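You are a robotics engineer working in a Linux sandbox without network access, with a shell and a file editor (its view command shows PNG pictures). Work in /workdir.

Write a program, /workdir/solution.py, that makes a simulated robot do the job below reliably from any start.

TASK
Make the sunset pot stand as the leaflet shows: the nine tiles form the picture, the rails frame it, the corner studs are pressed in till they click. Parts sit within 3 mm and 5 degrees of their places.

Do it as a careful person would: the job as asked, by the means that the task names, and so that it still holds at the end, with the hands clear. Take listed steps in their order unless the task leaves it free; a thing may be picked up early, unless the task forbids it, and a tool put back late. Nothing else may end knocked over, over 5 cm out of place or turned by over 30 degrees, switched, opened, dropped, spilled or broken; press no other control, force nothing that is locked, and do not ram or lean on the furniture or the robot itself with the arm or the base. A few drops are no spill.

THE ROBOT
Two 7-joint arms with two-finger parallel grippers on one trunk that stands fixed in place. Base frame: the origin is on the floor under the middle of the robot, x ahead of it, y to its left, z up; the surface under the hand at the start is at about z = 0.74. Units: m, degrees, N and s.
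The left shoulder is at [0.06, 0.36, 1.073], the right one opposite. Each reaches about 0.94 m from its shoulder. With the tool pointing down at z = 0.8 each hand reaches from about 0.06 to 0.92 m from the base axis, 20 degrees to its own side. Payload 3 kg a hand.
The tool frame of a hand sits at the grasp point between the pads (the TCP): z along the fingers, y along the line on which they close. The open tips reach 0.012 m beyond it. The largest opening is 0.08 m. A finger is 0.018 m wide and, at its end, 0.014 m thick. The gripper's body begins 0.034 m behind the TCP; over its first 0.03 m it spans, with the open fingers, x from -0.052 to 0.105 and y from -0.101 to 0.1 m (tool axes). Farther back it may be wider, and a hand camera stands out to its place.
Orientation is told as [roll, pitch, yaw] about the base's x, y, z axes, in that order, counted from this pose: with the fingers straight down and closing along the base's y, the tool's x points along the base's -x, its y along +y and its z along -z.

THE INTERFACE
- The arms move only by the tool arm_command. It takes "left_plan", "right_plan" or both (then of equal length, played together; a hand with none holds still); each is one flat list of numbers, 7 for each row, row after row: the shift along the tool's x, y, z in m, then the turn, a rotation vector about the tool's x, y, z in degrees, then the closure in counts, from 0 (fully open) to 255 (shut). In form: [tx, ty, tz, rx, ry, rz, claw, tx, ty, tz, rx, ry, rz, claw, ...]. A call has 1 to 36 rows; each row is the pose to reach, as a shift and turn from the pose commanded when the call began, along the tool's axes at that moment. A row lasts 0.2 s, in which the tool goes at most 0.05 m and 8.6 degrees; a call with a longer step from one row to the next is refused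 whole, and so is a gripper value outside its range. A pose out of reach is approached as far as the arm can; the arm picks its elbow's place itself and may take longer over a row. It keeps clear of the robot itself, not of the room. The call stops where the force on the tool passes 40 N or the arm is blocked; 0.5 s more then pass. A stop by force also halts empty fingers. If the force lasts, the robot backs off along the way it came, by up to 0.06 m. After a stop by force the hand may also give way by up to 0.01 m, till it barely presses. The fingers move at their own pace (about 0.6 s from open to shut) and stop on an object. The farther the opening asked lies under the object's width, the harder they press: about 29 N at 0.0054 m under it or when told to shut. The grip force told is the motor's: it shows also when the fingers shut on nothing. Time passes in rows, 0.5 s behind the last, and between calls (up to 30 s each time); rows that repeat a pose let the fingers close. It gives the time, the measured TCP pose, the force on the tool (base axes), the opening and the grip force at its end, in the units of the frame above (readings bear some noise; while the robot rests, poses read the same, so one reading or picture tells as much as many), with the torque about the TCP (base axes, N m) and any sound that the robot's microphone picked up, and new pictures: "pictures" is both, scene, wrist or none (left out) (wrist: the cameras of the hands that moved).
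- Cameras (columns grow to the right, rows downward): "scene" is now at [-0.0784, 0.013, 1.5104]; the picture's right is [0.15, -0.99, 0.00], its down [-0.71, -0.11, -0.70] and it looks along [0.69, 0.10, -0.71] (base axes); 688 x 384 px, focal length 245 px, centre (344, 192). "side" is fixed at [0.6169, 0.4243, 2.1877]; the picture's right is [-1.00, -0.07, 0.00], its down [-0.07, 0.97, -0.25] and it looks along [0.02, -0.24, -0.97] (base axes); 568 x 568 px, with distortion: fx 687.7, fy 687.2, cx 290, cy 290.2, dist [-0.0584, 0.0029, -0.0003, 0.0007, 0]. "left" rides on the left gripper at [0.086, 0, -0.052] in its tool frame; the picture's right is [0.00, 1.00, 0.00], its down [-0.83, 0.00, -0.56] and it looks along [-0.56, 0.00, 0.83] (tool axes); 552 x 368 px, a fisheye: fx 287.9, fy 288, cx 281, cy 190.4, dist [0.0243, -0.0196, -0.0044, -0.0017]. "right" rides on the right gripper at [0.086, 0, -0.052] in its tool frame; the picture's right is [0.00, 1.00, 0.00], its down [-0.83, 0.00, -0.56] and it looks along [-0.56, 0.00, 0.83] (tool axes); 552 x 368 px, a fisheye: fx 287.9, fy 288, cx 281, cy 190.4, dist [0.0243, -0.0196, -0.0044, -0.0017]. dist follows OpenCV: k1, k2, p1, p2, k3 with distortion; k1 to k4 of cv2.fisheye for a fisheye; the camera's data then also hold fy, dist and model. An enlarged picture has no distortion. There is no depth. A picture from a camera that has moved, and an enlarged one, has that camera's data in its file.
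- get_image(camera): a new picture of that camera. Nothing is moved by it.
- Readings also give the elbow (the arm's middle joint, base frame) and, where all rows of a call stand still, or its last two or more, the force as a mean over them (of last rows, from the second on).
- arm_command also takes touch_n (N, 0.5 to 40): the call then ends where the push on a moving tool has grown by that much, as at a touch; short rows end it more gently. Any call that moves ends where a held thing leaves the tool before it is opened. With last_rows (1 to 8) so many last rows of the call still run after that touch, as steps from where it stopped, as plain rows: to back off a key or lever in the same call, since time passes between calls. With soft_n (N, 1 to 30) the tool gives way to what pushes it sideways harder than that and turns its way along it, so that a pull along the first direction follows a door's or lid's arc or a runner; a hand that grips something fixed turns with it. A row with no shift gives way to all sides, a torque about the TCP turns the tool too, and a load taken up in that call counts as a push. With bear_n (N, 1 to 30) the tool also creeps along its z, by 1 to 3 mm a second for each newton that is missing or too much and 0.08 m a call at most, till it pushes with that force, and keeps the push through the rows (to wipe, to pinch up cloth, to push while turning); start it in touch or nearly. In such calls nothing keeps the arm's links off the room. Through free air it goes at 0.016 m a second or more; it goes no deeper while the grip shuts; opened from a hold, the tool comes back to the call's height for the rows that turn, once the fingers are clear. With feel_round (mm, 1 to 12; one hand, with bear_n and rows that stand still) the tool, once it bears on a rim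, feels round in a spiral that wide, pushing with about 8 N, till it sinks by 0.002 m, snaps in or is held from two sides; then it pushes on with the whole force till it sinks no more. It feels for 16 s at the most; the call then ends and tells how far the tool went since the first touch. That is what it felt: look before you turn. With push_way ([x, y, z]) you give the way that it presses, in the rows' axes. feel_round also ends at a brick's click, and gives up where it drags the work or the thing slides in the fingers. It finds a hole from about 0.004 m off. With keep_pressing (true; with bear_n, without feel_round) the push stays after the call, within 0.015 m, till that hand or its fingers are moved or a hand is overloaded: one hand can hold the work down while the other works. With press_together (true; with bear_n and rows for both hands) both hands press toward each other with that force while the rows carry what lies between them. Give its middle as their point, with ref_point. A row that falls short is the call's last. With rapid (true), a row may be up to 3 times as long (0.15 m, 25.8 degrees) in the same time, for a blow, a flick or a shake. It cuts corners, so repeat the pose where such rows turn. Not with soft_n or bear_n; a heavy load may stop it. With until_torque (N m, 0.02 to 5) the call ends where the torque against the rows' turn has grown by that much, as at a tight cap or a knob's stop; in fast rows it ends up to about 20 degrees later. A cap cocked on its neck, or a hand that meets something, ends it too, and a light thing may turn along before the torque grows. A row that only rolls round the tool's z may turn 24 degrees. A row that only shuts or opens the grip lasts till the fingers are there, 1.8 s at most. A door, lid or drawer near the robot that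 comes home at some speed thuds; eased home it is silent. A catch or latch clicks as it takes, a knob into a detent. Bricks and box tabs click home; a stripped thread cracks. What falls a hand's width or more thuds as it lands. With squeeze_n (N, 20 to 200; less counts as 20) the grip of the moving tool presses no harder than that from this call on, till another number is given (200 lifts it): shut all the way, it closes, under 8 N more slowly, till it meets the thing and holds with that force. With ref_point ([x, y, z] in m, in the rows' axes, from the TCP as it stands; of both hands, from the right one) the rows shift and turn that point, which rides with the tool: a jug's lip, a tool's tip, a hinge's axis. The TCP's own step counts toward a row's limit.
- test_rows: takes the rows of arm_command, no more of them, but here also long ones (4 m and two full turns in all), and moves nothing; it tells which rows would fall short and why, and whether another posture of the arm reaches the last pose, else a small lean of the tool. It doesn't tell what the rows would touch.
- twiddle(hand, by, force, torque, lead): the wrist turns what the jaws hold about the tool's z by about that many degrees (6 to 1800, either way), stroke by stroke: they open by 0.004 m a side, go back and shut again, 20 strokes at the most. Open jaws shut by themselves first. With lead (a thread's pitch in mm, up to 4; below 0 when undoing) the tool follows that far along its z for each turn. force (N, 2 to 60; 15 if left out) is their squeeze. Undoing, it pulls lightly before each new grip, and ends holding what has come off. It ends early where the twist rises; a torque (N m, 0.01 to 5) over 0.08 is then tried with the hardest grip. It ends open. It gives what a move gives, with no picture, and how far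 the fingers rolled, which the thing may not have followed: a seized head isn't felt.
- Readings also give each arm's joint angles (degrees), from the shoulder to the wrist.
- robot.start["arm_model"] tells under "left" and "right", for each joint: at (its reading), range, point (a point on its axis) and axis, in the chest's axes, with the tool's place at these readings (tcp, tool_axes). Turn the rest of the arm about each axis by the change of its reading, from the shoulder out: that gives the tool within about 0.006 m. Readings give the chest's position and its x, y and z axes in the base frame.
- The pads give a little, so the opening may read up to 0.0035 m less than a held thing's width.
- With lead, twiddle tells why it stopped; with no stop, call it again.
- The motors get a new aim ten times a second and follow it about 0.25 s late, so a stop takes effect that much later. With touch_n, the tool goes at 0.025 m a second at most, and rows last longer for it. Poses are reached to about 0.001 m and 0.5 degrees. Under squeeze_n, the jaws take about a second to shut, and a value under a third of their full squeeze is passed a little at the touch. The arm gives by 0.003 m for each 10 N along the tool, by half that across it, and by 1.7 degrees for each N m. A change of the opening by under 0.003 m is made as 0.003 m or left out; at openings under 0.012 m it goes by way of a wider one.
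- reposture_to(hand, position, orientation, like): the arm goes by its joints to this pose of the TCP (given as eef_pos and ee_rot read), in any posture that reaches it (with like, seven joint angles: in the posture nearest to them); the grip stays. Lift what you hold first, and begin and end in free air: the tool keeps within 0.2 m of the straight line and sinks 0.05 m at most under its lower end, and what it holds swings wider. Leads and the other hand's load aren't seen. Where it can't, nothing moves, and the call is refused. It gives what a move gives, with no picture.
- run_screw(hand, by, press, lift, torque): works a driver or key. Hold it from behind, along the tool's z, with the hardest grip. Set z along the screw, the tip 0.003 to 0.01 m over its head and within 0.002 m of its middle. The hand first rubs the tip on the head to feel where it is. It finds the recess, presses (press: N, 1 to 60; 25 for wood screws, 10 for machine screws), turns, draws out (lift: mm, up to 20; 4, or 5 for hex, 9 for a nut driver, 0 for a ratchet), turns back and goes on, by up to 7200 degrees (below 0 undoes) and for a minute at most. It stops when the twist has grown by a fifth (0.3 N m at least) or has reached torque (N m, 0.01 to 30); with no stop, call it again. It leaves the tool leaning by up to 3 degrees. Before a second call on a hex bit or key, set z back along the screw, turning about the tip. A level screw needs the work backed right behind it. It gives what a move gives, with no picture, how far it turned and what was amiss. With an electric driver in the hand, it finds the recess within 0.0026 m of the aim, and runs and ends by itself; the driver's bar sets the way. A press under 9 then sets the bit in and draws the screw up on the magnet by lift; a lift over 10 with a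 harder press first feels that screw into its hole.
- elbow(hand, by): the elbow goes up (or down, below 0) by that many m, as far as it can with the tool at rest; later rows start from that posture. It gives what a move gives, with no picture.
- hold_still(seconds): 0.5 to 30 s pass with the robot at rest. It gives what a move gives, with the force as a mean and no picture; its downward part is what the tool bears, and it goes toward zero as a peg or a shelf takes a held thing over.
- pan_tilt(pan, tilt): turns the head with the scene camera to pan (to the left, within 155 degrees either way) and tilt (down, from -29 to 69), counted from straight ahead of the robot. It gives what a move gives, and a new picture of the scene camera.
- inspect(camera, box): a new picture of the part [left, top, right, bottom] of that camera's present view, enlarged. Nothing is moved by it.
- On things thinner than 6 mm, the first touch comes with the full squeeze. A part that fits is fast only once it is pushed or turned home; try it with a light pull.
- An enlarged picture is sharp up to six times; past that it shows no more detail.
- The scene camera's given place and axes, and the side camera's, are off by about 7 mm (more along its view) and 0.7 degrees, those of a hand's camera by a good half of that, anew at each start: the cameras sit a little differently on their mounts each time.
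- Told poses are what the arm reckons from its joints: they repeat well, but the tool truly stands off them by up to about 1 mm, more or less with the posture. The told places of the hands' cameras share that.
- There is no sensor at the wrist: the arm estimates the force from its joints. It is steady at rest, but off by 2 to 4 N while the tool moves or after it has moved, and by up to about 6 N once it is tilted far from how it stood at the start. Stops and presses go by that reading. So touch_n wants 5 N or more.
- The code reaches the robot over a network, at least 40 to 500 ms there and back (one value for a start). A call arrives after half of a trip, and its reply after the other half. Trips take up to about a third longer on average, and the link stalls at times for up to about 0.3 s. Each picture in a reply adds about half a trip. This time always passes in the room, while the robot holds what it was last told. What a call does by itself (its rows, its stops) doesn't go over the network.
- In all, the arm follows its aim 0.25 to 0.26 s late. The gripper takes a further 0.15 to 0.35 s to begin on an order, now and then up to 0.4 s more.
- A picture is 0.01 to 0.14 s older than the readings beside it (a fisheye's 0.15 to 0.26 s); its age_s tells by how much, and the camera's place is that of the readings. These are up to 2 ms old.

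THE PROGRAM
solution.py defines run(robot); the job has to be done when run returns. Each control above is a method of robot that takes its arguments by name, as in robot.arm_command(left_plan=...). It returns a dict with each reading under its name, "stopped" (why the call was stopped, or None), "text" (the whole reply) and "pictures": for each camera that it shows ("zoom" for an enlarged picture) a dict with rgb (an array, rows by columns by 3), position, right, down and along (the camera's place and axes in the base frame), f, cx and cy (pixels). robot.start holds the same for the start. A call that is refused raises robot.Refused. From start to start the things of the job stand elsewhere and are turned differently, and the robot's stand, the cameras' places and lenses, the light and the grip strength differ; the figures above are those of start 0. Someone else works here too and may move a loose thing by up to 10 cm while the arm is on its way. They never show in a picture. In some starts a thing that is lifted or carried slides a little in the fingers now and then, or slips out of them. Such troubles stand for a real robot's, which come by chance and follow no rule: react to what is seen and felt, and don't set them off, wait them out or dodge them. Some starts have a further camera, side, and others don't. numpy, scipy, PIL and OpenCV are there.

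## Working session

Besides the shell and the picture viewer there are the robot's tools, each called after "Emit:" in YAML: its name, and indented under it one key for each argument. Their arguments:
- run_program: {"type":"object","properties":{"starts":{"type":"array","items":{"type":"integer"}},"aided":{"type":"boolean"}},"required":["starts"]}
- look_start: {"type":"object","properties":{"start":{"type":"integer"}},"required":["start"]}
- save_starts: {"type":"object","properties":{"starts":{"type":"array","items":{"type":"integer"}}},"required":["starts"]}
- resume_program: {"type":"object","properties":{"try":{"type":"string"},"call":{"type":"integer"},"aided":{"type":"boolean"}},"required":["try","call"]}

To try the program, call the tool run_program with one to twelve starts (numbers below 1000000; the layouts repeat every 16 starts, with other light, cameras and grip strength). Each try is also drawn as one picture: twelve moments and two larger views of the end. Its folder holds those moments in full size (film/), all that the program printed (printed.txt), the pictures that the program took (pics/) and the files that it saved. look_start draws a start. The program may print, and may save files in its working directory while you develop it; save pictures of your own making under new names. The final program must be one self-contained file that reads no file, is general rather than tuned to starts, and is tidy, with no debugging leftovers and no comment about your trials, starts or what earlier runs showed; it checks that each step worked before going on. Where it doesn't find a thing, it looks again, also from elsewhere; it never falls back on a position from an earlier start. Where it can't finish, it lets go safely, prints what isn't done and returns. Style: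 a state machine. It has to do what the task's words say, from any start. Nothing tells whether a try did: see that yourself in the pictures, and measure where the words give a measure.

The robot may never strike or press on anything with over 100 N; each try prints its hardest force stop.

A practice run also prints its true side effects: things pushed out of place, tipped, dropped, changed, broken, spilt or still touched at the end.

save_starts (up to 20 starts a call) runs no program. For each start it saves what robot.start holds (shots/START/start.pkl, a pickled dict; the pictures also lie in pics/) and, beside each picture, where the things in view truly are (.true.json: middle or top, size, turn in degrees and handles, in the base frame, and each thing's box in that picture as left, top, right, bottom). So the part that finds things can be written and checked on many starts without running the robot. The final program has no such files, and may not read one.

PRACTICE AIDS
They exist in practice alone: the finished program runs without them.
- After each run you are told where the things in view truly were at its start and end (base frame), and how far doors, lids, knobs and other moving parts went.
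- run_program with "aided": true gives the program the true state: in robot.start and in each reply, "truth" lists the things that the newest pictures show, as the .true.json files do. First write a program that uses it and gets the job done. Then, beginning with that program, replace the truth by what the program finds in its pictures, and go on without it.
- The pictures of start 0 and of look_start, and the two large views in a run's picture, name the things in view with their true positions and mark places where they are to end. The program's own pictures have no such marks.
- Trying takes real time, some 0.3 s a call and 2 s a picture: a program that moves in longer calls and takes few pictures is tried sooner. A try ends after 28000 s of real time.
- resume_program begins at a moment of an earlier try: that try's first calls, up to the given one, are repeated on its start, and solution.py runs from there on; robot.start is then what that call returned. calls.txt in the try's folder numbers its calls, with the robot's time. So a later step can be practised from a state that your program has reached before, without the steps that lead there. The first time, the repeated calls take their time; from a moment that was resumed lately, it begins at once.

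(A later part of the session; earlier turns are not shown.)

Emit:
run_program:
  starts: [400,401,402,403,404,405,406,407]

```text
start 400: the program ran to its end; ended at 888 s after 539 calls; force stops 0; side effects: none; picture: runs/030_start400/film.png
truly, at the start (base frame, m): gull tile middle [0.751, 0.475, 0.751], turned 60.0 degrees; cloud tile middle [0.61, 0.337, 0.755], turned 31.0 degrees; flock tile middle [0.854, 0.205, 0.755], turned -35.0 degrees; shore tile middle [0.599, 0.459, 0.753], turned 146.0 degrees; sail tile middle [0.9, 0.333, 0.755], turned -139.0 degrees; sun tile middle [0.682, 0.237, 0.755], turned 103.0 degrees; bow tile middle [0.84, 0.462, 0.752], turned -4.0 degrees; stern tile middle [0.587, 0.176, 0.755], turned 12.0 degrees; wave tile middle [0.806, 0.294, 0.755], turned -19.0 degrees; frame rail middle [0.583, -0.104, 0.758], turned 87.0 degrees; frame rail middle [0.773, -0.135, 0.758], turned 28.0 degrees; frame rail middle [0.795, -0.214, 0.758], turned 0.0 degrees; frame rail middle [0.795, -0.266, 0.758], turned 0.0 degrees; corner stud middle [0.599, -0.319, 0.763], turned 96.0 degrees; corner stud middle [0.789, -0.392, 0.751], turned 173.0 degrees; corner stud middle [0.735, -0.347, 0.763], turned 97.0 degrees
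truly, at the end (base frame, m): gull tile middle [0.843, 0.104, 0.769], turned -89.0 degrees; cloud tile middle [0.843, 0.051, 0.769], turned -90.0 degrees; flock tile middle [0.843, -0.002, 0.769], turned -90.0 degrees; shore tile middle [0.79, 0.104, 0.769], turned -89.0 degrees; sail tile middle [0.791, 0.051, 0.769], turned -90.0 degrees; sun tile middle [0.79, -0.002, 0.769], turned -90.0 degrees; bow tile middle [0.737, 0.103, 0.769], turned -90.0 degrees; stern tile middle [0.738, 0.051, 0.769], turned -89.0 degrees; wave tile middle [0.738, -0.002, 0.769], turned -90.0 degrees; frame rail middle [0.702, 0.051, 0.768], turned 90.0 degrees; frame rail middle [0.879, 0.05, 0.768], turned 90.0 degrees; frame rail middle [0.79, -0.037, 0.768], turned 0.0 degrees; frame rail middle [0.79, 0.139, 0.768], turned 0.0 degrees; corner stud middle [0.703, -0.038, 0.773], turned 90.0 degrees; corner stud middle [0.879, -0.037, 0.773], turned 180.0 degrees; corner stud middle [0.703, 0.138, 0.773], turned 179.0 degrees
In the step pick: the fingers missed the tile.
The pot stand is built.
Checked from close by, but not confirmed by the last look from afar: the near left stud

start 401: the program ran to its end; ended at 1096 s after 540 calls; force stops 0; side effects: none; picture: runs/030_start401/film.png
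truly, at the start (base frame, m): gull tile middle [0.876, 0.521, 0.755], turned -9.0 degrees; cloud tile middle [0.776, 0.581, 0.75], turned -119.0 degrees; flock tile middle [0.84, 0.315, 0.755], turned -88.0 degrees; shore tile middle [0.782, 0.431, 0.755], turned 172.0 degrees; sail tile middle [0.639, 0.562, 0.752], turned 74.0 degrees; sun tile middle [0.664, 0.472, 0.755], turned 80.0 degrees; bow tile middle [0.694, 0.392, 0.755], turned 102.0 degrees; stern tile middle [0.626, 0.307, 0.755], turned -104.0 degrees; wave tile middle [0.906, 0.399, 0.755], turned -1.0 degrees; frame rail middle [0.61, 0.169, 0.758], turned -91.0 degrees; frame rail middle [0.795, -0.062, 0.758], turned 0.0 degrees; frame rail middle [0.795, -0.114, 0.758], turned 0.0 degrees; frame rail middle [0.795, -0.166, 0.758], turned 0.0 degrees; corner stud middle [0.552, -0.1, 0.751], turned 174.0 degrees; corner stud middle [0.601, 0.058, 0.763], turned 117.0 degrees; corner stud middle [0.6, -0.001, 0.763], turned 45.0 degrees
truly, at the end (base frame, m): gull tile middle [0.843, 0.203, 0.769], turned -89.0 degrees; cloud tile middle [0.844, 0.15, 0.769], turned -90.0 degrees; flock tile middle [0.844, 0.098, 0.769], turned -90.0 degrees; shore tile middle [0.791, 0.202, 0.769], turned -89.0 degrees; sail tile middle [0.791, 0.15, 0.769], turned -90.0 degrees; sun tile middle [0.791, 0.097, 0.769], turned -90.0 degrees; bow tile middle [0.738, 0.202, 0.769], turned -89.0 degrees; stern tile middle [0.739, 0.15, 0.769], turned -89.0 degrees; wave tile middle [0.739, 0.097, 0.769], turned -90.0 degrees; frame rail middle [0.79, 0.238, 0.768], turned -180.0 degrees; frame rail middle [0.879, 0.15, 0.768], turned 90.0 degrees; frame rail middle [0.704, 0.149, 0.768], turned 90.0 degrees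; frame rail middle [0.792, 0.062, 0.768], turned 0.0 degrees; corner stud middle [0.88, 0.063, 0.773], turned -89.0 degrees; corner stud middle [0.703, 0.238, 0.773], turned 180.0 degrees; corner stud middle [0.879, 0.239, 0.773], turned 91.0 degrees
In the step fit_in: the tile left the fingers.
In the step pick: the rail left the fingers.
The pot stand is built.

start 402: the program ran to its end; ended at 913 s after 489 calls; force stops 0; side effects: none; picture: runs/030_start402/film.png
truly, at the start (base frame, m): gull tile middle [0.689, 0.366, 0.752], turned 161.0 degrees; cloud tile middle [0.581, 0.23, 0.755], turned -84.0 degrees; flock tile middle [0.576, 0.135, 0.754], turned -30.0 degrees; shore tile middle [0.684, 0.211, 0.755], turned -16.0 degrees; sail tile middle [0.912, 0.276, 0.754], turned -115.0 degrees; sun tile middle [0.614, 0.301, 0.755], turned 172.0 degrees; bow tile middle [0.8, 0.227, 0.755], turned 160.0 degrees; stern tile middle [0.656, 0.115, 0.755], turned -90.0 degrees; wave tile middle [0.791, 0.438, 0.745], turned 171.0 degrees; frame rail middle [0.846, -0.438, 0.758], turned 157.0 degrees; frame rail middle [0.73, -0.226, 0.758], turned 147.0 degrees; frame rail middle [0.795, -0.314, 0.758], turned 0.0 degrees; frame rail middle [0.795, -0.366, 0.758], turned 0.0 degrees; corner stud middle [0.603, -0.294, 0.763], turned 149.0 degrees; corner stud middle [0.616, -0.142, 0.763], turned 36.0 degrees; corner stud middle [0.589, 0.015, 0.763], turned 104.0 degrees
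truly, at the end (base frame, m): gull tile middle [0.843, 0.003, 0.769], turned -90.0 degrees; cloud tile middle [0.843, -0.051, 0.769], turned -90.0 degrees; flock tile middle [0.843, -0.104, 0.769], turned -91.0 degrees; shore tile middle [0.791, 0.002, 0.769], turned -89.0 degrees; sail tile middle [0.791, -0.051, 0.769], turned -90.0 degrees; sun tile middle [0.79, -0.104, 0.769], turned -91.0 degrees; bow tile middle [0.738, 0.002, 0.769], turned -89.0 degrees; stern tile middle [0.739, -0.051, 0.769], turned -90.0 degrees; wave tile middle [0.738, -0.103, 0.769], turned -90.0 degrees; frame rail middle [0.79, -0.139, 0.768], turned 180.0 degrees; frame rail middle [0.879, -0.05, 0.768], turned 90.0 degrees; frame rail middle [0.703, -0.051, 0.768], turned 90.0 degrees; frame rail middle [0.79, 0.037, 0.768], turned 0.0 degrees; corner stud middle [0.703, 0.037, 0.773], turned 180.0 degrees; corner stud middle [0.879, -0.139, 0.773], turned 0.0 degrees; corner stud middle [0.879, 0.037, 0.773], turned 91.0 degrees
In the step fit_in: the tile left the fingers.
In the step fit_in: the tile left the fingers.
The pot stand is built.

start 403: the program ran to its end; ended at 941 s after 515 calls; force stops 0; side effects: none; picture: runs/030_start403/film.png
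truly, at the start (base frame, m): gull tile middle [0.929, 0.398, 0.752], turned -144.0 degrees; cloud tile middle [0.592, 0.329, 0.755], turned 171.0 degrees; flock tile middle [0.698, 0.479, 0.745], turned 83.0 degrees; shore tile middle [0.62, 0.413, 0.755], turned -67.0 degrees; sail tile middle [0.783, 0.488, 0.745], turned -72.0 degrees; sun tile middle [0.692, 0.329, 0.755], turned 102.0 degrees; bow tile middle [0.633, 0.139, 0.755], turned 75.0 degrees; stern tile middle [0.617, 0.241, 0.755], turned -36.0 degrees; wave tile middle [0.873, 0.211, 0.755], turned 81.0 degrees; frame rail middle [0.795, -0.11, 0.758], turned 0.0 degrees; frame rail middle [0.795, -0.162, 0.758], turned 0.0 degrees; frame rail middle [0.756, -0.226, 0.758], turned -180.0 degrees; frame rail middle [0.795, -0.266, 0.758], turned 0.0 degrees; corner stud middle [0.704, -0.338, 0.763], turned -69.0 degrees; corner stud middle [0.62, -0.133, 0.763], turned 1.0 degrees; corner stud middle [0.608, -0.066, 0.763], turned -50.0 degrees
truly, at the end (base frame, m): gull tile middle [0.842, 0.103, 0.769], turned -89.0 degrees; cloud tile middle [0.842, 0.05, 0.769], turned -90.0 degrees; flock tile middle [0.842, -0.002, 0.769], turned -90.0 degrees; shore tile middle [0.789, 0.104, 0.769], turned -90.0 degrees; sail tile middle [0.79, 0.05, 0.769], turned -90.0 degrees; sun tile middle [0.789, -0.002, 0.769], turned -91.0 degrees; bow tile middle [0.736, 0.103, 0.769], turned -89.0 degrees; stern tile middle [0.737, 0.051, 0.769], turned -90.0 degrees; wave tile middle [0.736, -0.002, 0.769], turned -91.0 degrees; frame rail middle [0.702, 0.051, 0.768], turned 90.0 degrees; frame rail middle [0.788, 0.139, 0.768], turned 0.0 degrees; frame rail middle [0.877, 0.05, 0.768], turned -90.0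 degrees; frame rail middle [0.788, -0.037, 0.768], turned 0.0 degrees; corner stud middle [0.702, 0.139, 0.773], turned 0.0 degrees; corner stud middle [0.878, 0.139, 0.773], turned 1.0 degrees; corner stud middle [0.702, -0.037, 0.773], turned -90.0 degrees
The pot stand is built.

start 404: the program ran to its end; ended at 924 s after 495 calls; force stops 0; side effects: none; picture: runs/030_start404/film.png
truly, at the start (base frame, m): gull tile middle [0.911, 0.467, 0.755], turned 55.0 degrees; cloud tile middle [0.802, 0.454, 0.755], turned 91.0 degrees; flock tile middle [0.878, 0.382, 0.755], turned -66.0 degrees; shore tile middle [0.668, 0.411, 0.755], turned -121.0 degrees; sail tile middle [0.655, 0.528, 0.751], turned -30.0 degrees; sun tile middle [0.748, 0.317, 0.755], turned 75.0 degrees; bow tile middle [0.675, 0.277, 0.755], turned 87.0 degrees; stern tile middle [0.609, 0.093, 0.755], turned 76.0 degrees; wave tile middle [0.592, 0.324, 0.755], turned -130.0 degrees; frame rail middle [0.57, -0.074, 0.748], turned 91.0 degrees; frame rail middle [0.795, -0.112, 0.758], turned 0.0 degrees; frame rail middle [0.795, -0.164, 0.758], turned 0.0 degrees; frame rail middle [0.805, -0.221, 0.758], turned -171.0 degrees; corner stud middle [0.819, -0.313, 0.753], turned -113.0 degrees; corner stud middle [0.591, -0.193, 0.763], turned 148.0 degrees; corner stud middle [0.657, -0.106, 0.763], turned -77.0 degrees
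truly, at the end (base frame, m): gull tile middle [0.842, 0.154, 0.769], turned -90.0 degrees; cloud tile middle [0.842, 0.1, 0.769], turned -90.0 degrees; flock tile middle [0.841, 0.047, 0.769], turned -90.0 degrees; shore tile middle [0.789, 0.153, 0.769], turned -90.0 degrees; sail tile middle [0.79, 0.101, 0.769], turned -90.0 degrees; sun tile middle [0.789, 0.047, 0.769], turned -90.0 degrees; bow tile middle [0.737, 0.153, 0.769], turned -90.0 degrees; stern tile middle [0.737, 0.1, 0.769], turned -90.0 degrees; wave tile middle [0.737, 0.048, 0.769], turned -90.0 degrees; frame rail middle [0.789, 0.188, 0.768], turned 0.0 degrees; frame rail middle [0.877, 0.101, 0.768], turned 90.0 degrees; frame rail middle [0.789, 0.012, 0.768], turned 0.0 degrees; frame rail middle [0.702, 0.101, 0.768], turned -90.0 degrees; corner stud middle [0.702, 0.188, 0.773], turned -89.0 degrees; corner stud middle [0.878, 0.188, 0.773], turned 180.0 degrees; corner stud middle [0.878, 0.012, 0.773], turned -91.0 degrees
In the step pick: the fingers met something beside the tile.
The pot stand is built.

start 405: the program ran to its end; ended at 913 s after 511 calls; force stops 0; side effects: none; picture: runs/030_start405/film.png
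truly, at the start (base frame, m): gull tile middle [0.598, 0.114, 0.755], turned -5.0 degrees; cloud tile middle [0.625, 0.0, 0.755], turned -124.0 degrees; flock tile middle [0.793, 0.094, 0.755], turned 176.0 degrees; shore tile middle [0.692, 0.329, 0.755], turned 97.0 degrees; sail tile middle [0.778, 0.412, 0.745], turned -160.0 degrees; sun tile middle [0.932, 0.225, 0.751], turned -23.0 degrees; bow tile middle [0.595, 0.212, 0.755], turned -32.0 degrees; stern tile middle [0.611, 0.362, 0.752], turned -173.0 degrees; wave tile middle [0.892, 0.368, 0.751], turned -107.0 degrees; frame rail middle [0.783, -0.2, 0.758], turned -164.0 degrees; frame rail middle [0.848, -0.428, 0.758], turned -179.0 degrees; frame rail middle [0.795, -0.314, 0.758], turned 0.0 degrees; frame rail middle [0.795, -0.366, 0.758], turned 0.0 degrees; corner stud middle [0.593, -0.283, 0.763], turned -51.0 degrees; corner stud middle [0.608, -0.373, 0.763], turned 168.0 degrees; corner stud middle [0.679, -0.387, 0.763], turned 130.0 degrees
truly, at the end (base frame, m): gull tile middle [0.842, 0.004, 0.769], turned -90.0 degrees; cloud tile middle [0.843, -0.049, 0.769], turned -90.0 degrees; flock tile middle [0.842, -0.101, 0.769], turned -91.0 degrees; shore tile middle [0.789, 0.004, 0.769], turned -89.0 degrees; sail tile middle [0.79, -0.049, 0.769], turned -89.0 degrees; sun tile middle [0.79, -0.102, 0.769], turned -90.0 degrees; bow tile middle [0.737, 0.004, 0.769], turned -89.0 degrees; stern tile middle [0.737, -0.049, 0.769], turned -90.0 degrees; wave tile middle [0.736, -0.102, 0.769], turned -90.0 degrees; frame rail middle [0.702, -0.048, 0.768], turned -90.0 degrees; frame rail middle [0.878, -0.048, 0.768], turned -90.0 degrees; frame rail middle [0.789, -0.137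, 0.768], turned 0.0 degrees; frame rail middle [0.789, 0.039, 0.768], turned 0.0 degrees; corner stud middle [0.879, -0.136, 0.773], turned 1.0 degrees; corner stud middle [0.703, -0.137, 0.773], turned 179.0 degrees; corner stud middle [0.702, 0.039, 0.773], turned -179.0 degrees
The pot stand is built.

start 406: the program ran to its end; ended at 959 s after 519 calls; force stops 0; side effects: none; picture: runs/030_start406/film.png
truly, at the start (base frame, m): gull tile middle [0.794, 0.396, 0.755], turned 56.0 degrees; cloud tile middle [0.85, 0.192, 0.755], turned 91.0 degrees; flock tile middle [0.636, 0.059, 0.755], turned -70.0 degrees; shore tile middle [0.618, 0.379, 0.755], turned -100.0 degrees; sail tile middle [0.886, 0.398, 0.755], turned -88.0 degrees; sun tile middle [0.636, -0.065, 0.755], turned 149.0 degrees; bow tile middle [0.701, 0.332, 0.755], turned 55.0 degrees; stern tile middle [0.611, 0.199, 0.755], turned 49.0 degrees; wave tile middle [0.632, 0.473, 0.75], turned -178.0 degrees; frame rail middle [0.827, -0.11, 0.758], turned -28.0 degrees; frame rail middle [0.634, -0.156, 0.758], turned 172.0 degrees; frame rail middle [0.795, -0.214, 0.758], turned 0.0 degrees; frame rail middle [0.795, -0.266, 0.758], turned 0.0 degrees; corner stud middle [0.562, 0.075, 0.753], turned -166.0 degrees; corner stud middle [0.672, -0.234, 0.763], turned -94.0 degrees; corner stud middle [0.662, -0.38, 0.753], turned 99.0 degrees
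truly, at the end (base frame, m): gull tile middle [0.842, 0.102, 0.769], turned -89.0 degrees; cloud tile middle [0.843, 0.05, 0.769], turned -90.0 degrees; flock tile middle [0.842, -0.003, 0.769], turned -91.0 degrees; shore tile middle [0.79, 0.102, 0.769], turned -90.0 degrees; sail tile middle [0.79, 0.05, 0.769], turned -90.0 degrees; sun tile middle [0.789, -0.003, 0.769], turned -91.0 degrees; bow tile middle [0.737, 0.102, 0.769], turned -90.0 degrees; stern tile middle [0.737, 0.05, 0.769], turned -90.0 degrees; wave tile middle [0.736, -0.003, 0.769], turned -90.0 degrees; frame rail middle [0.789, 0.138, 0.768], turned 0.0 degrees; frame rail middle [0.877, 0.049, 0.768], turned -90.0 degrees; frame rail middle [0.789, -0.038, 0.768], turned 0.0 degrees; frame rail middle [0.702, 0.049, 0.768], turned 90.0 degrees; corner stud middle [0.878, 0.138, 0.773], turned 179.0 degrees; corner stud middle [0.878, -0.038, 0.773], turned -90.0 degrees; corner stud middle [0.702, -0.038, 0.773], turned 90.0 degrees
In the step find_again: the tile is not where it should be.
The pot stand is built.

start 407: the program ran to its end; ended at 1199 s after 595 calls; force stops 0; side effects: none; picture: runs/030_start407/film.png
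truly, at the start (base frame, m): gull tile middle [0.937, 0.438, 0.751], turned -20.0 degrees; cloud tile middle [0.602, 0.357, 0.755], turned -46.0 degrees; flock tile middle [0.818, 0.438, 0.755], turned -2.0 degrees; shore tile middle [0.814, 0.518, 0.751], turned 103.0 degrees; sail tile middle [0.883, 0.355, 0.755], turned 23.0 degrees; sun tile middle [0.629, 0.146, 0.755], turned -154.0 degrees; bow tile middle [0.608, 0.517, 0.751], turned 3.0 degrees; stern tile middle [0.693, 0.253, 0.755], turned -139.0 degrees; wave tile middle [0.748, 0.352, 0.755], turned 2.0 degrees; frame rail middle [0.795, -0.06, 0.758], turned 0.0 degrees; frame rail middle [0.668, -0.268, 0.758], turned -2.0 degrees; frame rail middle [0.795, -0.164, 0.758], turned 0.0 degrees; frame rail middle [0.795, -0.216, 0.758], turned 0.0 degrees; corner stud middle [0.683, -0.055, 0.763], turned -18.0 degrees; corner stud middle [0.725, -0.319, 0.753], turned -50.0 degrees; corner stud middle [0.873, -0.265, 0.763], turned 34.0 degrees
truly, at the end (base frame, m): gull tile middle [0.841, 0.153, 0.769], turned -89.0 degrees; cloud tile middle [0.842, 0.1, 0.769], turned -90.0 degrees; flock tile middle [0.841, 0.047, 0.769], turned -90.0 degrees; shore tile middle [0.789, 0.153, 0.769], turned -90.0 degrees; sail tile middle [0.789, 0.1, 0.769], turned -90.0 degrees; sun tile middle [0.788, 0.048, 0.769], turned -91.0 degrees; bow tile middle [0.736, 0.153, 0.769], turned -90.0 degrees; stern tile middle [0.736, 0.1, 0.769], turned -90.0 degrees; wave tile middle [0.736, 0.048, 0.769], turned -90.0 degrees; frame rail middle [0.788, 0.188, 0.768], turned 0.0 degrees; frame rail middle [0.701, 0.1, 0.768], turned 90.0 degrees; frame rail middle [0.877, 0.101, 0.768], turned 90.0 degrees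; frame rail middle [0.788, 0.012, 0.768], turned 0.0 degrees; corner stud middle [0.877, 0.188, 0.773], turned 0.0 degrees; corner stud middle [0.701, 0.188, 0.773], turned 0.0 degrees; corner stud middle [0.701, 0.012, 0.773], turned 90.0 degrees
In the step drag: the fingertips did not meet the tile.
The pot stand is built.
```

```bash
cd /workdir && wc -l solution.py && md5sum solution.py && grep -n -i -E "truth|DEBUG|open\(" solution.py | head; ls
```

```text
2320 solution.py
e70e974a68f05d24370a35be5c0739f9  solution.py
a.py
a2.py
bad.py
build.py
cal0.py
cal1.py
cal2.py
cal3.py
cast.py
dev.py
devtail.py
dims.py
e.py
e1.py
e2.py
e3.py
e4.py
e5.py
ed.py
faults.py
fin.py
fing.pkl
head.py
hs.py
lay.py
lg.sh
lg2.sh
lib0.py
lib1.py
mont.py
moves.py
odd.py
ph.py
pics
railstat.py
runs
shots
smoke.py
solution.py
src
src_011
src_024
src_025
start0
surveys.py
t1.py
t2.py
t3.py
t4.py
t5.py
tbase.py
tcal.py
tchk.py
tf2.sh
tf3.py
tfind.py
tmove.py
tplan.py
truth.py
ts.py
tstud.py
v
```

Emit:
run_program:
  starts: [408,409,410,411,412,413,414,415]

```text
start 408: the program ran to its end; ended at 839 s after 498 calls; force stops 0; side effects: none; picture: runs/031_start408/film.png
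truly, at the start (base frame, m): gull tile middle [0.626, 0.467, 0.752], turned -147.0 degrees; cloud tile middle [0.933, 0.423, 0.751], turned -98.0 degrees; flock tile middle [0.612, 0.276, 0.755], turned -175.0 degrees; shore tile middle [0.755, 0.338, 0.755], turned -152.0 degrees; sail tile middle [0.837, 0.448, 0.755], turned -72.0 degrees; sun tile middle [0.631, 0.138, 0.755], turned 14.0 degrees; bow tile middle [0.826, 0.238, 0.755], turned 90.0 degrees; stern tile middle [0.927, 0.339, 0.752], turned -18.0 degrees; wave tile middle [0.573, 0.355, 0.753], turned 99.0 degrees; frame rail middle [0.795, -0.11, 0.758], turned 0.0 degrees; frame rail middle [0.606, -0.172, 0.758], turned 80.0 degrees; frame rail middle [0.795, -0.214, 0.758], turned 0.0 degrees; frame rail middle [0.795, -0.266, 0.758], turned 0.0 degrees; corner stud middle [0.604, -0.345, 0.763], turned 163.0 degrees; corner stud middle [0.664, -0.326, 0.763], turned -60.0 degrees; corner stud middle [0.858, -0.333, 0.763], turned -40.0 degrees
truly, at the end (base frame, m): gull tile middle [0.842, 0.102, 0.769], turned -90.0 degrees; cloud tile middle [0.843, 0.05, 0.769], turned -90.0 degrees; flock tile middle [0.842, -0.003, 0.769], turned -90.0 degrees; shore tile middle [0.789, 0.102, 0.769], turned -90.0 degrees; sail tile middle [0.79, 0.05, 0.769], turned -90.0 degrees; sun tile middle [0.789, -0.002, 0.769], turned -90.0 degrees; bow tile middle [0.737, 0.102, 0.769], turned -90.0 degrees; stern tile middle [0.737, 0.05, 0.769], turned -90.0 degrees; wave tile middle [0.736, -0.002, 0.769], turned -90.0 degrees; frame rail middle [0.878, 0.051, 0.768], turned 90.0 degrees; frame rail middle [0.702, 0.049, 0.768], turned 90.0 degrees; frame rail middle [0.79, -0.038, 0.768], turned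 0.0 degrees; frame rail middle [0.789, 0.138, 0.768], turned 1.0 degrees; corner stud middle [0.702, 0.137, 0.773], turned 180.0 degrees; corner stud middle [0.703, -0.039, 0.773], turned 0.0 degrees; corner stud middle [0.879, -0.038, 0.773], turned 1.0 degrees
The pot stand is built.

start 409: the program ran to its end; ended at 1054 s after 529 calls; force stops 0; side effects: none; picture: runs/031_start409/film.png
truly, at the start (base frame, m): gull tile middle [0.823, 0.391, 0.755], turned 153.0 degrees; cloud tile middle [0.592, 0.292, 0.755], turned 165.0 degrees; flock tile middle [0.638, -0.055, 0.755], turned 61.0 degrees; shore tile middle [0.587, 0.377, 0.755], turned 93.0 degrees; sail tile middle [0.696, 0.514, 0.745], turned 98.0 degrees; sun tile middle [0.573, 0.15, 0.753], turned 102.0 degrees; bow tile middle [0.931, 0.371, 0.751], turned 58.0 degrees; stern tile middle [0.853, 0.244, 0.755], turned -152.0 degrees; wave tile middle [0.583, 0.454, 0.754], turned 75.0 degrees; frame rail middle [0.673, -0.341, 0.758], turned -9.0 degrees; frame rail middle [0.795, -0.095, 0.758], turned 13.0 degrees; frame rail middle [0.795, -0.214, 0.758], turned 0.0 degrees; frame rail middle [0.795, -0.266, 0.758], turned 0.0 degrees; corner stud middle [0.669, -0.139, 0.763], turned -122.0 degrees; corner stud middle [0.571, -0.066, 0.753], turned 174.0 degrees; corner stud middle [0.564, -0.211, 0.751], turned -169.0 degrees
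truly, at the end (base frame, m): gull tile middle [0.843, 0.103, 0.769], turned -90.0 degrees; cloud tile middle [0.844, 0.05, 0.769], turned -90.0 degrees; flock tile middle [0.843, -0.004, 0.769], turned -90.0 degrees; shore tile middle [0.79, 0.102, 0.769], turned -90.0 degrees; sail tile middle [0.791, 0.049, 0.769], turned -90.0 degrees; sun tile middle [0.79, -0.003, 0.769], turned -90.0 degrees; bow tile middle [0.738, 0.103, 0.769], turned -89.0 degrees; stern tile middle [0.739, 0.05, 0.769], turned -90.0 degrees; wave tile middle [0.738, -0.003, 0.769], turned -90.0 degrees; frame rail middle [0.79, 0.138, 0.768], turned 0.0 degrees; frame rail middle [0.878, 0.05, 0.768], turned 90.0 degrees; frame rail middle [0.789, -0.038, 0.768], turned -1.0 degrees; frame rail middle [0.703, 0.05, 0.768], turned 90.0 degrees; corner stud middle [0.879, 0.138, 0.773], turned -91.0 degrees; corner stud middle [0.703, -0.038, 0.773], turned 180.0 degrees; corner stud middle [0.879, -0.038, 0.773], turned -90.0 degrees
The pot stand is built.

start 410: the program ran to its end; ended at 881 s after 516 calls; force stops 0; side effects: none; picture: runs/031_start410/film.png
truly, at the start (base frame, m): gull tile middle [0.835, 0.257, 0.755], turned 72.0 degrees; cloud tile middle [0.607, 0.245, 0.755], turned -32.0 degrees; flock tile middle [0.885, 0.175, 0.755], turned 159.0 degrees; shore tile middle [0.57, 0.058, 0.753], turned 82.0 degrees; sail tile middle [0.869, 0.403, 0.754], turned 55.0 degrees; sun tile middle [0.713, 0.23, 0.755], turned -116.0 degrees; bow tile middle [0.661, 0.34, 0.755], turned 89.0 degrees; stern tile middle [0.588, 0.158, 0.755], turned 161.0 degrees; wave tile middle [0.734, 0.413, 0.752], turned 75.0 degrees; frame rail middle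 [0.795, -0.16, 0.758], turned 0.0 degrees; frame rail middle [0.789, -0.393, 0.758], turned 0.0 degrees; frame rail middle [0.824, -0.268, 0.758], turned -177.0 degrees; frame rail middle [0.795, -0.316, 0.758], turned 0.0 degrees; corner stud middle [0.623, -0.215, 0.763], turned -172.0 degrees; corner stud middle [0.661, -0.377, 0.763], turned 48.0 degrees; corner stud middle [0.563, -0.156, 0.753], turned -86.0 degrees
truly, at the end (base frame, m): gull tile middle [0.842, 0.053, 0.769], turned -90.0 degrees; cloud tile middle [0.843, 0.0, 0.769], turned -90.0 degrees; flock tile middle [0.842, -0.054, 0.769], turned -90.0 degrees; shore tile middle [0.79, 0.052, 0.769], turned -90.0 degrees; sail tile middle [0.79, 0.0, 0.769], turned -90.0 degrees; sun tile middle [0.789, -0.052, 0.769], turned -90.0 degrees; bow tile middle [0.737, 0.053, 0.769], turned -90.0 degrees; stern tile middle [0.737, 0.0, 0.769], turned -90.0 degrees; wave tile middle [0.737, -0.052, 0.769], turned -90.0 degrees; frame rail middle [0.877, 0.0, 0.768], turned 90.0 degrees; frame rail middle [0.789, 0.087, 0.768], turned 0.0 degrees; frame rail middle [0.702, 0.001, 0.768], turned -90.0 degrees; frame rail middle [0.789, -0.088, 0.768], turned -1.0 degrees; corner stud middle [0.701, -0.088, 0.773], turned 180.0 degrees; corner stud middle [0.702, 0.088, 0.773], turned 90.0 degrees; corner stud middle [0.878, 0.087, 0.773], turned -91.0 degrees
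In the step pick: the tile left the fingers.
In the step pick: the rail left the fingers.
In the step fit_in: the rail left the fingers.
The pot stand is built.

start 411: the program ran to its end; ended at 890 s after 501 calls; force stops 0; side effects: none; picture: runs/031_start411/film.png
truly, at the start (base frame, m): gull tile middle [0.744, 0.427, 0.745], turned 0.0 degrees; cloud tile middle [0.612, 0.207, 0.755], turned 129.0 degrees; flock tile middle [0.603, -0.048, 0.755], turned -160.0 degrees; shore tile middle [0.59, 0.331, 0.755], turned 10.0 degrees; sail tile middle [0.859, 0.142, 0.755], turned 15.0 degrees; sun tile middle [0.748, 0.115, 0.755], turned -2.0 degrees; bow tile middle [0.75, 0.275, 0.755], turned 103.0 degrees; stern tile middle [0.622, 0.063, 0.755], turned 51.0 degrees; wave tile middle [0.859, 0.233, 0.755], turned 2.0 degrees; frame rail middle [0.928, -0.287, 0.748], turned -86.0 degrees; frame rail middle [0.795, -0.262, 0.758], turned 0.0 degrees; frame rail middle [0.795, -0.314, 0.758], turned 0.0 degrees; frame rail middle [0.756, -0.366, 0.758], turned 0.0 degrees; corner stud middle [0.581, -0.169, 0.763], turned -122.0 degrees; corner stud middle [0.598, -0.34, 0.763], turned -172.0 degrees; corner stud middle [0.582, -0.397, 0.763], turned 128.0 degrees
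truly, at the end (base frame, m): gull tile middle [0.842, 0.002, 0.769], turned -90.0 degrees; cloud tile middle [0.843, -0.051, 0.769], turned -90.0 degrees; flock tile middle [0.842, -0.104, 0.769], turned -90.0 degrees; shore tile middle [0.789, 0.002, 0.769], turned -90.0 degrees; sail tile middle [0.79, -0.051, 0.769], turned -90.0 degrees; sun tile middle [0.79, -0.103, 0.769], turned -90.0 degrees; bow tile middle [0.737, 0.002, 0.769], turned -90.0 degrees; stern tile middle [0.738, -0.05, 0.769], turned -90.0 degrees; wave tile middle [0.738, -0.103, 0.769], turned -90.0 degrees; frame rail middle [0.878, -0.05, 0.768], turned -90.0 degrees; frame rail middle [0.789, -0.138, 0.768], turned 0.0 degrees; frame rail middle [0.702, -0.051, 0.768], turned 90.0 degrees; frame rail middle [0.789, 0.038, 0.768], turned 0.0 degrees; corner stud middle [0.703, 0.038, 0.773], turned -90.0 degrees; corner stud middle [0.702, -0.138, 0.773], turned -180.0 degrees; corner stud middle [0.879, 0.038, 0.773], turned 178.0 degrees
In the step pick: the fingers missed the tile.
The pot stand is built.

start 412: the program ran to its end; ended at 926 s after 492 calls; force stops 0; side effects: none; picture: runs/031_start412/film.png
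truly, at the start (base frame, m): gull tile middle [0.919, 0.404, 0.753], turned -45.0 degrees; cloud tile middle [0.777, 0.252, 0.755], turned 5.0 degrees; flock tile middle [0.877, 0.279, 0.755], turned 86.0 degrees; shore tile middle [0.679, 0.215, 0.755], turned 165.0 degrees; sail tile middle [0.639, 0.404, 0.755], turned -166.0 degrees; sun tile middle [0.583, 0.27, 0.755], turned -89.0 degrees; bow tile middle [0.751, 0.382, 0.755], turned 98.0 degrees; stern tile middle [0.62, 0.123, 0.755], turned 133.0 degrees; wave tile middle [0.718, 0.46, 0.752], turned 85.0 degrees; frame rail middle [0.795, -0.11, 0.758], turned 0.0 degrees; frame rail middle [0.795, -0.162, 0.758], turned 0.0 degrees; frame rail middle [0.795, -0.214, 0.758], turned 0.0 degrees; frame rail middle [0.795, -0.266, 0.758], turned 0.0 degrees; corner stud middle [0.845, -0.323, 0.763], turned -130.0 degrees; corner stud middle [0.594, -0.293, 0.763], turned -31.0 degrees; corner stud middle [0.689, -0.324, 0.763], turned -72.0 degrees
truly, at the end (base frame, m): gull tile middle [0.841, 0.103, 0.769], turned -89.0 degrees; cloud tile middle [0.842, 0.05, 0.769], turned -90.0 degrees; flock tile middle [0.841, -0.003, 0.769], turned -91.0 degrees; shore tile middle [0.789, 0.103, 0.769], turned -90.0 degrees; sail tile middle [0.789, 0.05, 0.769], turned -90.0 degrees; sun tile middle [0.789, -0.003, 0.769], turned -90.0 degrees; bow tile middle [0.735, 0.102, 0.769], turned -90.0 degrees; stern tile middle [0.737, 0.05, 0.769], turned -90.0 degrees; wave tile middle [0.737, -0.002, 0.769], turned -90.0 degrees; frame rail middle [0.877, 0.05, 0.768], turned 90.0 degrees; frame rail middle [0.789, -0.038, 0.768], turned 0.0 degrees; frame rail middle [0.701, 0.05, 0.768], turned 90.0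 degrees; frame rail middle [0.788, 0.138, 0.768], turned 0.0 degrees; corner stud middle [0.701, 0.138, 0.773], turned -90.0 degrees; corner stud middle [0.701, -0.038, 0.773], turned 0.0 degrees; corner stud middle [0.877, -0.038, 0.773], turned -91.0 degrees
In the step find_again: the rail is not where it should be.
The pot stand is built.
Checked from close by, but not confirmed by the last look from afar: the near left stud

start 413: the program ran to its end; ended at 826 s after 472 calls; force stops 0; side effects: none; picture: runs/031_start413/film.png
truly, at the start (base frame, m): gull tile middle [0.761, 0.517, 0.751], turned 99.0 degrees; cloud tile middle [0.658, 0.337, 0.755], turned 172.0 degrees; flock tile middle [0.833, 0.276, 0.755], turned -109.0 degrees; shore tile middle [0.747, 0.433, 0.755], turned 153.0 degrees; sail tile middle [0.862, 0.476, 0.755], turned 134.0 degrees; sun tile middle [0.748, 0.31, 0.755], turned 65.0 degrees; bow tile middle [0.859, 0.385, 0.755], turned 100.0 degrees; stern tile middle [0.651, 0.255, 0.755], turned 32.0 degrees; wave tile middle [0.623, 0.517, 0.752], turned 21.0 degrees; frame rail middle [0.686, -0.156, 0.758], turned -89.0 degrees; frame rail middle [0.612, 0.063, 0.758], turned 118.0 degrees; frame rail middle [0.795, -0.164, 0.758], turned 0.0 degrees; frame rail middle [0.795, -0.216, 0.758], turned 0.0 degrees; corner stud middle [0.787, -0.283, 0.763], turned 1.0 degrees; corner stud middle [0.615, -0.258, 0.763], turned 8.0 degrees; corner stud middle [0.562, -0.199, 0.753], turned 80.0 degrees
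truly, at the end (base frame, m): gull tile middle [0.842, 0.154, 0.769], turned -90.0 degrees; cloud tile middle [0.843, 0.101, 0.769], turned -90.0 degrees; flock tile middle [0.842, 0.048, 0.769], turned -90.0 degrees; shore tile middle [0.789, 0.154, 0.769], turned -89.0 degrees; sail tile middle [0.79, 0.101, 0.769], turned -90.0 degrees; sun tile middle [0.789, 0.048, 0.769], turned -90.0 degrees; bow tile middle [0.736, 0.154, 0.769], turned -89.0 degrees; stern tile middle [0.737, 0.101, 0.769], turned -90.0 degrees; wave tile middle [0.736, 0.049, 0.769], turned -90.0 degrees; frame rail middle [0.878, 0.101, 0.768], turned -90.0 degrees; frame rail middle [0.789, 0.189, 0.768], turned -180.0 degrees; frame rail middle [0.79, 0.012, 0.768], turned 0.0 degrees; frame rail middle [0.702, 0.101, 0.768], turned 90.0 degrees; corner stud middle [0.702, 0.012, 0.773], turned 0.0 degrees; corner stud middle [0.878, 0.013, 0.773], turned 0.0 degrees; corner stud middle [0.878, 0.189, 0.773], turned 90.0 degrees
The pot stand is built.

start 414: the program ran to its end; ended at 958 s after 466 calls; force stops 0; side effects: none; picture: runs/031_start414/film.png
truly, at the start (base frame, m): gull tile middle [0.644, 0.246, 0.755], turned -156.0 degrees; cloud tile middle [0.648, 0.469, 0.752], turned -35.0 degrees; flock tile middle [0.604, 0.098, 0.755], turned -159.0 degrees; shore tile middle [0.569, 0.255, 0.752], turned -92.0 degrees; sail tile middle [0.856, 0.404, 0.755], turned -101.0 degrees; sun tile middle [0.736, 0.417, 0.755], turned 107.0 degrees; bow tile middle [0.646, 0.381, 0.755], turned -35.0 degrees; stern tile middle [0.861, 0.228, 0.755], turned -155.0 degrees; wave tile middle [0.853, 0.325, 0.755], turned 17.0 degrees; frame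 rail middle [0.772, -0.175, 0.758], turned 178.0 degrees; frame rail middle [0.782, -0.344, 0.758], turned -25.0 degrees; frame rail middle [0.795, -0.214, 0.758], turned 0.0 degrees; frame rail middle [0.816, -0.273, 0.758], turned -3.0 degrees; corner stud middle [0.606, -0.282, 0.763], turned -106.0 degrees; corner stud middle [0.82, -0.115, 0.763], turned 145.0 degrees; corner stud middle [0.708, -0.125, 0.763], turned 75.0 degrees
truly, at the end (base frame, m): gull tile middle [0.84, 0.103, 0.769], turned -90.0 degrees; cloud tile middle [0.842, 0.049, 0.769], turned -90.0 degrees; flock tile middle [0.841, -0.003, 0.769], turned -90.0 degrees; shore tile middle [0.788, 0.103, 0.769], turned -90.0 degrees; sail tile middle [0.789, 0.049, 0.769], turned -90.0 degrees; sun tile middle [0.788, -0.003, 0.769], turned -91.0 degrees; bow tile middle [0.736, 0.102, 0.769], turned -90.0 degrees; stern tile middle [0.736, 0.05, 0.769], turned -90.0 degrees; wave tile middle [0.736, -0.002, 0.769], turned -90.0 degrees; frame rail middle [0.877, 0.049, 0.768], turned -90.0 degrees; frame rail middle [0.788, 0.138, 0.768], turned 0.0 degrees; frame rail middle [0.788, -0.038, 0.768], turned 0.0 degrees; frame rail middle [0.701, 0.051, 0.768], turned 90.0 degrees; corner stud middle [0.701, 0.138, 0.773], turned -90.0 degrees; corner stud middle [0.877, -0.038, 0.773], turned -180.0 degrees; corner stud middle [0.701, -0.038, 0.773], turned 89.0 degrees
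The pot stand is built.

start 415: the program ran to its end; ended at 971 s after 536 calls; force stops 0; side effects: none; picture: runs/031_start415/film.png
truly, at the start (base frame, m): gull tile middle [0.625, 0.577, 0.751], turned -31.0 degrees; cloud tile middle [0.889, 0.529, 0.755], turned -42.0 degrees; flock tile middle [0.759, 0.591, 0.745], turned 132.0 degrees; shore tile middle [0.676, 0.438, 0.755], turned 103.0 degrees; sail tile middle [0.932, 0.428, 0.751], turned 40.0 degrees; sun tile middle [0.783, 0.32, 0.755], turned 101.0 degrees; bow tile middle [0.831, 0.438, 0.755], turned 104.0 degrees; stern tile middle [0.587, 0.3, 0.755], turned -169.0 degrees; wave tile middle [0.577, 0.394, 0.754], turned -40.0 degrees; frame rail middle [0.795, -0.01, 0.758], turned 0.0 degrees; frame rail middle [0.702, -0.063, 0.758], turned -5.0 degrees; frame rail middle [0.795, -0.114, 0.758], turned 0.0 degrees; frame rail middle [0.795, -0.166, 0.758], turned 0.0 degrees; corner stud middle [0.597, 0.014, 0.763], turned 92.0 degrees; corner stud middle [0.815, -0.213, 0.763], turned 2.0 degrees; corner stud middle [0.752, -0.246, 0.763], turned -123.0 degrees
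truly, at the end (base frame, m): gull tile middle [0.843, 0.204, 0.769], turned -89.0 degrees; cloud tile middle [0.843, 0.151, 0.769], turned -90.0 degrees; flock tile middle [0.843, 0.098, 0.769], turned -90.0 degrees; shore tile middle [0.79, 0.203, 0.769], turned -90.0 degrees; sail tile middle [0.791, 0.151, 0.769], turned -90.0 degrees; sun tile middle [0.791, 0.097, 0.769], turned -90.0 degrees; bow tile middle [0.737, 0.203, 0.769], turned -90.0 degrees; stern tile middle [0.738, 0.151, 0.769], turned -90.0 degrees; wave tile middle [0.738, 0.097, 0.769], turned -90.0 degrees; frame rail middle [0.878, 0.151, 0.768], turned 90.0 degrees; frame rail middle [0.79, 0.239, 0.768], turned 0.0 degrees; frame rail middle [0.791, 0.063, 0.768], turned 0.0 degrees; frame rail middle [0.703, 0.151, 0.768], turned 90.0 degrees; corner stud middle [0.879, 0.239, 0.773], turned 90.0 degrees; corner stud middle [0.879, 0.063, 0.773], turned 0.0 degrees; corner stud middle [0.703, 0.238, 0.773], turned -89.0 degrees
The pot stand is built.
```

View /workdir/runs/031_start412/film.png

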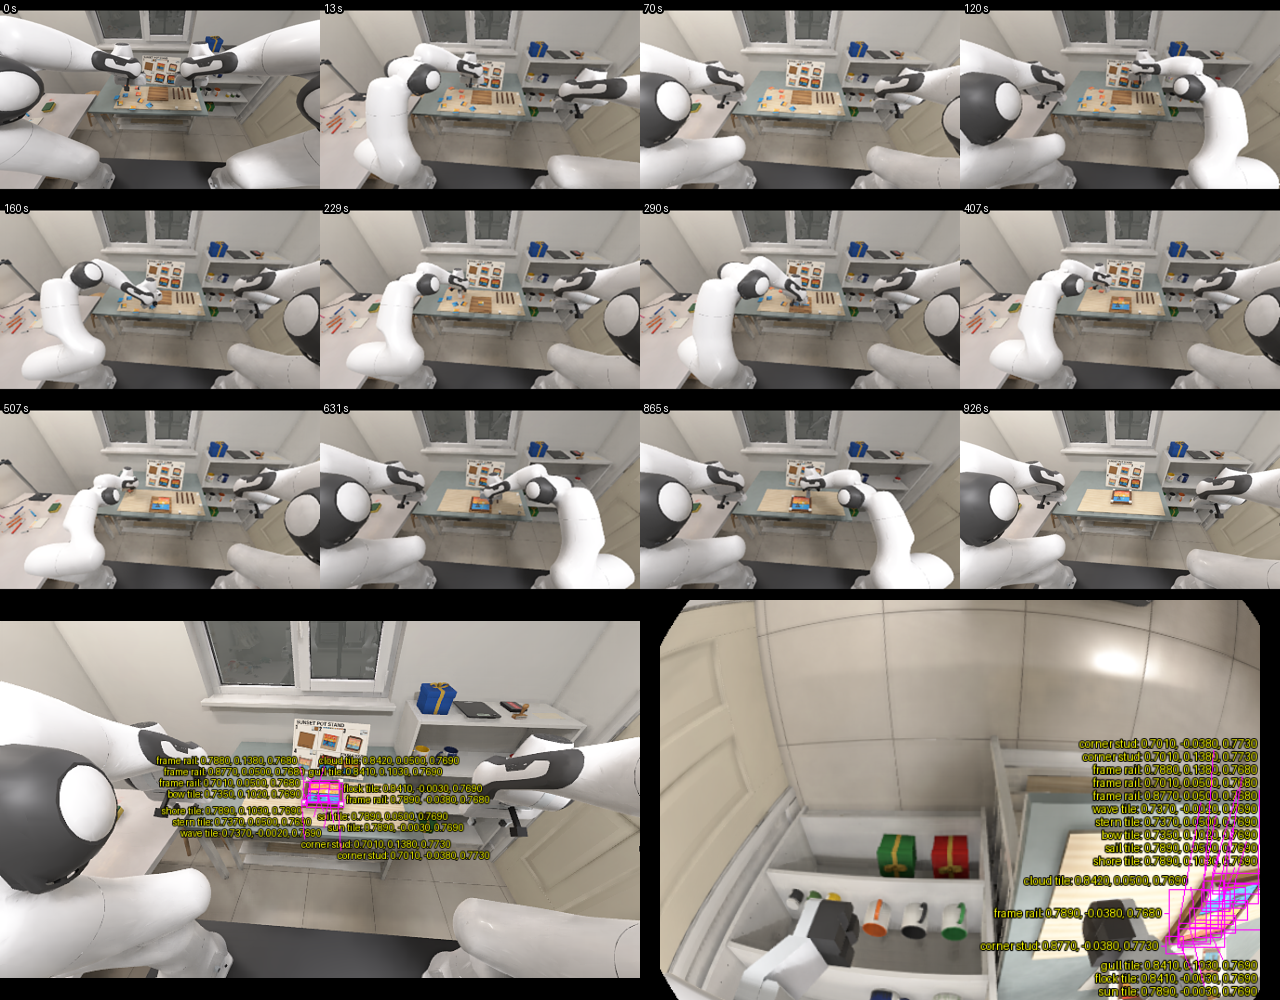

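```bash
cd /workdir && ls runs/031_start412 runs/031_start412/film; head -5 runs/031_start412/calls.txt; for d in runs/030_* runs/031_*; do echo "$d clicks: $(grep -c -i click $d/calls.txt) thud: $(grep -c -i thud $d/calls.txt) | $(cat $d/printed.txt | tr '\n' '|')"; done
```

```text
runs/031_start412:
calls.txt
film
film.png
pics
printed.txt
solution.py

runs/031_start412/film:
00_0s.png
01_13s.png
02_70s.png
03_120s.png
04_160s.png
05_229s.png
06_290s.png
07_407s.png
08_507s.png
09_631s.png
10_865s.png
11_926s.png
1 0.1 s get_image
2 0.4 s get_image
3 0.6 s get_image
4 3.5 s arm_command
5 6.6 s arm_command
runs/030_start400 clicks: 0 thud: 0 | In the step pick: the fingers missed the tile.|The pot stand is built.|Checked from close by, but not confirmed by the last look from afar: the near left stud|
runs/030_start401 clicks: 0 thud: 0 | In the step fit_in: the tile left the fingers.|In the step pick: the rail left the fingers.|The pot stand is built.|
runs/030_start402 clicks: 0 thud: 0 | In the step fit_in: the tile left the fingers.|In the step fit_in: the tile left the fingers.|The pot stand is built.|
runs/030_start403 clicks: 0 thud: 0 | The pot stand is built.|
runs/030_start404 clicks: 0 thud: 0 | In the step pick: the fingers met something beside the tile.|The pot stand is built.|
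runs/030_start405 clicks: 0 thud: 0 | The pot stand is built.|
runs/030_start406 clicks: 0 thud: 0 | In the step find_again: the tile is not where it should be.|The pot stand is built.|
runs/030_start407 clicks: 0 thud: 0 | In the step drag: the fingertips did not meet the tile.|The pot stand is built.|
runs/031_start408 clicks: 0 thud: 0 | The pot stand is built.|
runs/031_start409 clicks: 0 thud: 0 | The pot stand is built.|
runs/031_start410 clicks: 0 thud: 0 | In the step pick: the tile left the fingers.|In the step pick: the rail left the fingers.|In the step fit_in: the rail left the fingers.|The pot stand is built.|
runs/031_start411 clicks: 0 thud: 0 | In the step pick: the fingers missed the tile.|The pot stand is built.|
runs/031_start412 clicks: 0 thud: 0 | In the step find_again: the rail is not where it should be.|The pot stand is built.|Checked from close by, but not confirmed by the last look from afar: the near left stud|
runs/031_start413 clicks: 0 thud: 0 | The pot stand is built.|
runs/031_start414 clicks: 0 thud: 0 | The pot stand is built.|
runs/031_start415 clicks: 0 thud: 0 | The pot stand is built.|
```

```bash
cd /workdir && grep -n -i "click" solution.py; for d in runs/031_start412 runs/031_start410; do ls $d/pics | grep png | tail -8; done
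```

```text
1169:        self.clicked = False   # during the last call
1177:        self.clicked = any(sound in str(reply.get("heard")) for sound in ("snap", "click"))
1327:        """Bear straight down with this force, through these poses. Tells whether something clicked."""
1331:        return self.link.clicked
2216:        """Press a rail down into the groove, or a stud till it clicks, and feel how high it stands."""
2222:        proud, clicked = self.touch_top(), self.link.clicked
2224:            clicked |= arm.press(10, feel_round=3)
2226:            clicked = clicked or arm.press(30) or arm.press(30, *[arm.pose] * 10)
2230:        if not clicked and not low < proud < high:
506_zoom.png
508_zoom.png
520_zoom.png
522_zoom.png
524_zoom.png
530_zoom.png
537_zoom.png
539_zoom.png
529_zoom.png
531_zoom.png
543_zoom.png
546_zoom.png
549_zoom.png
555_zoom.png
561_zoom.png
563_zoom.png
```

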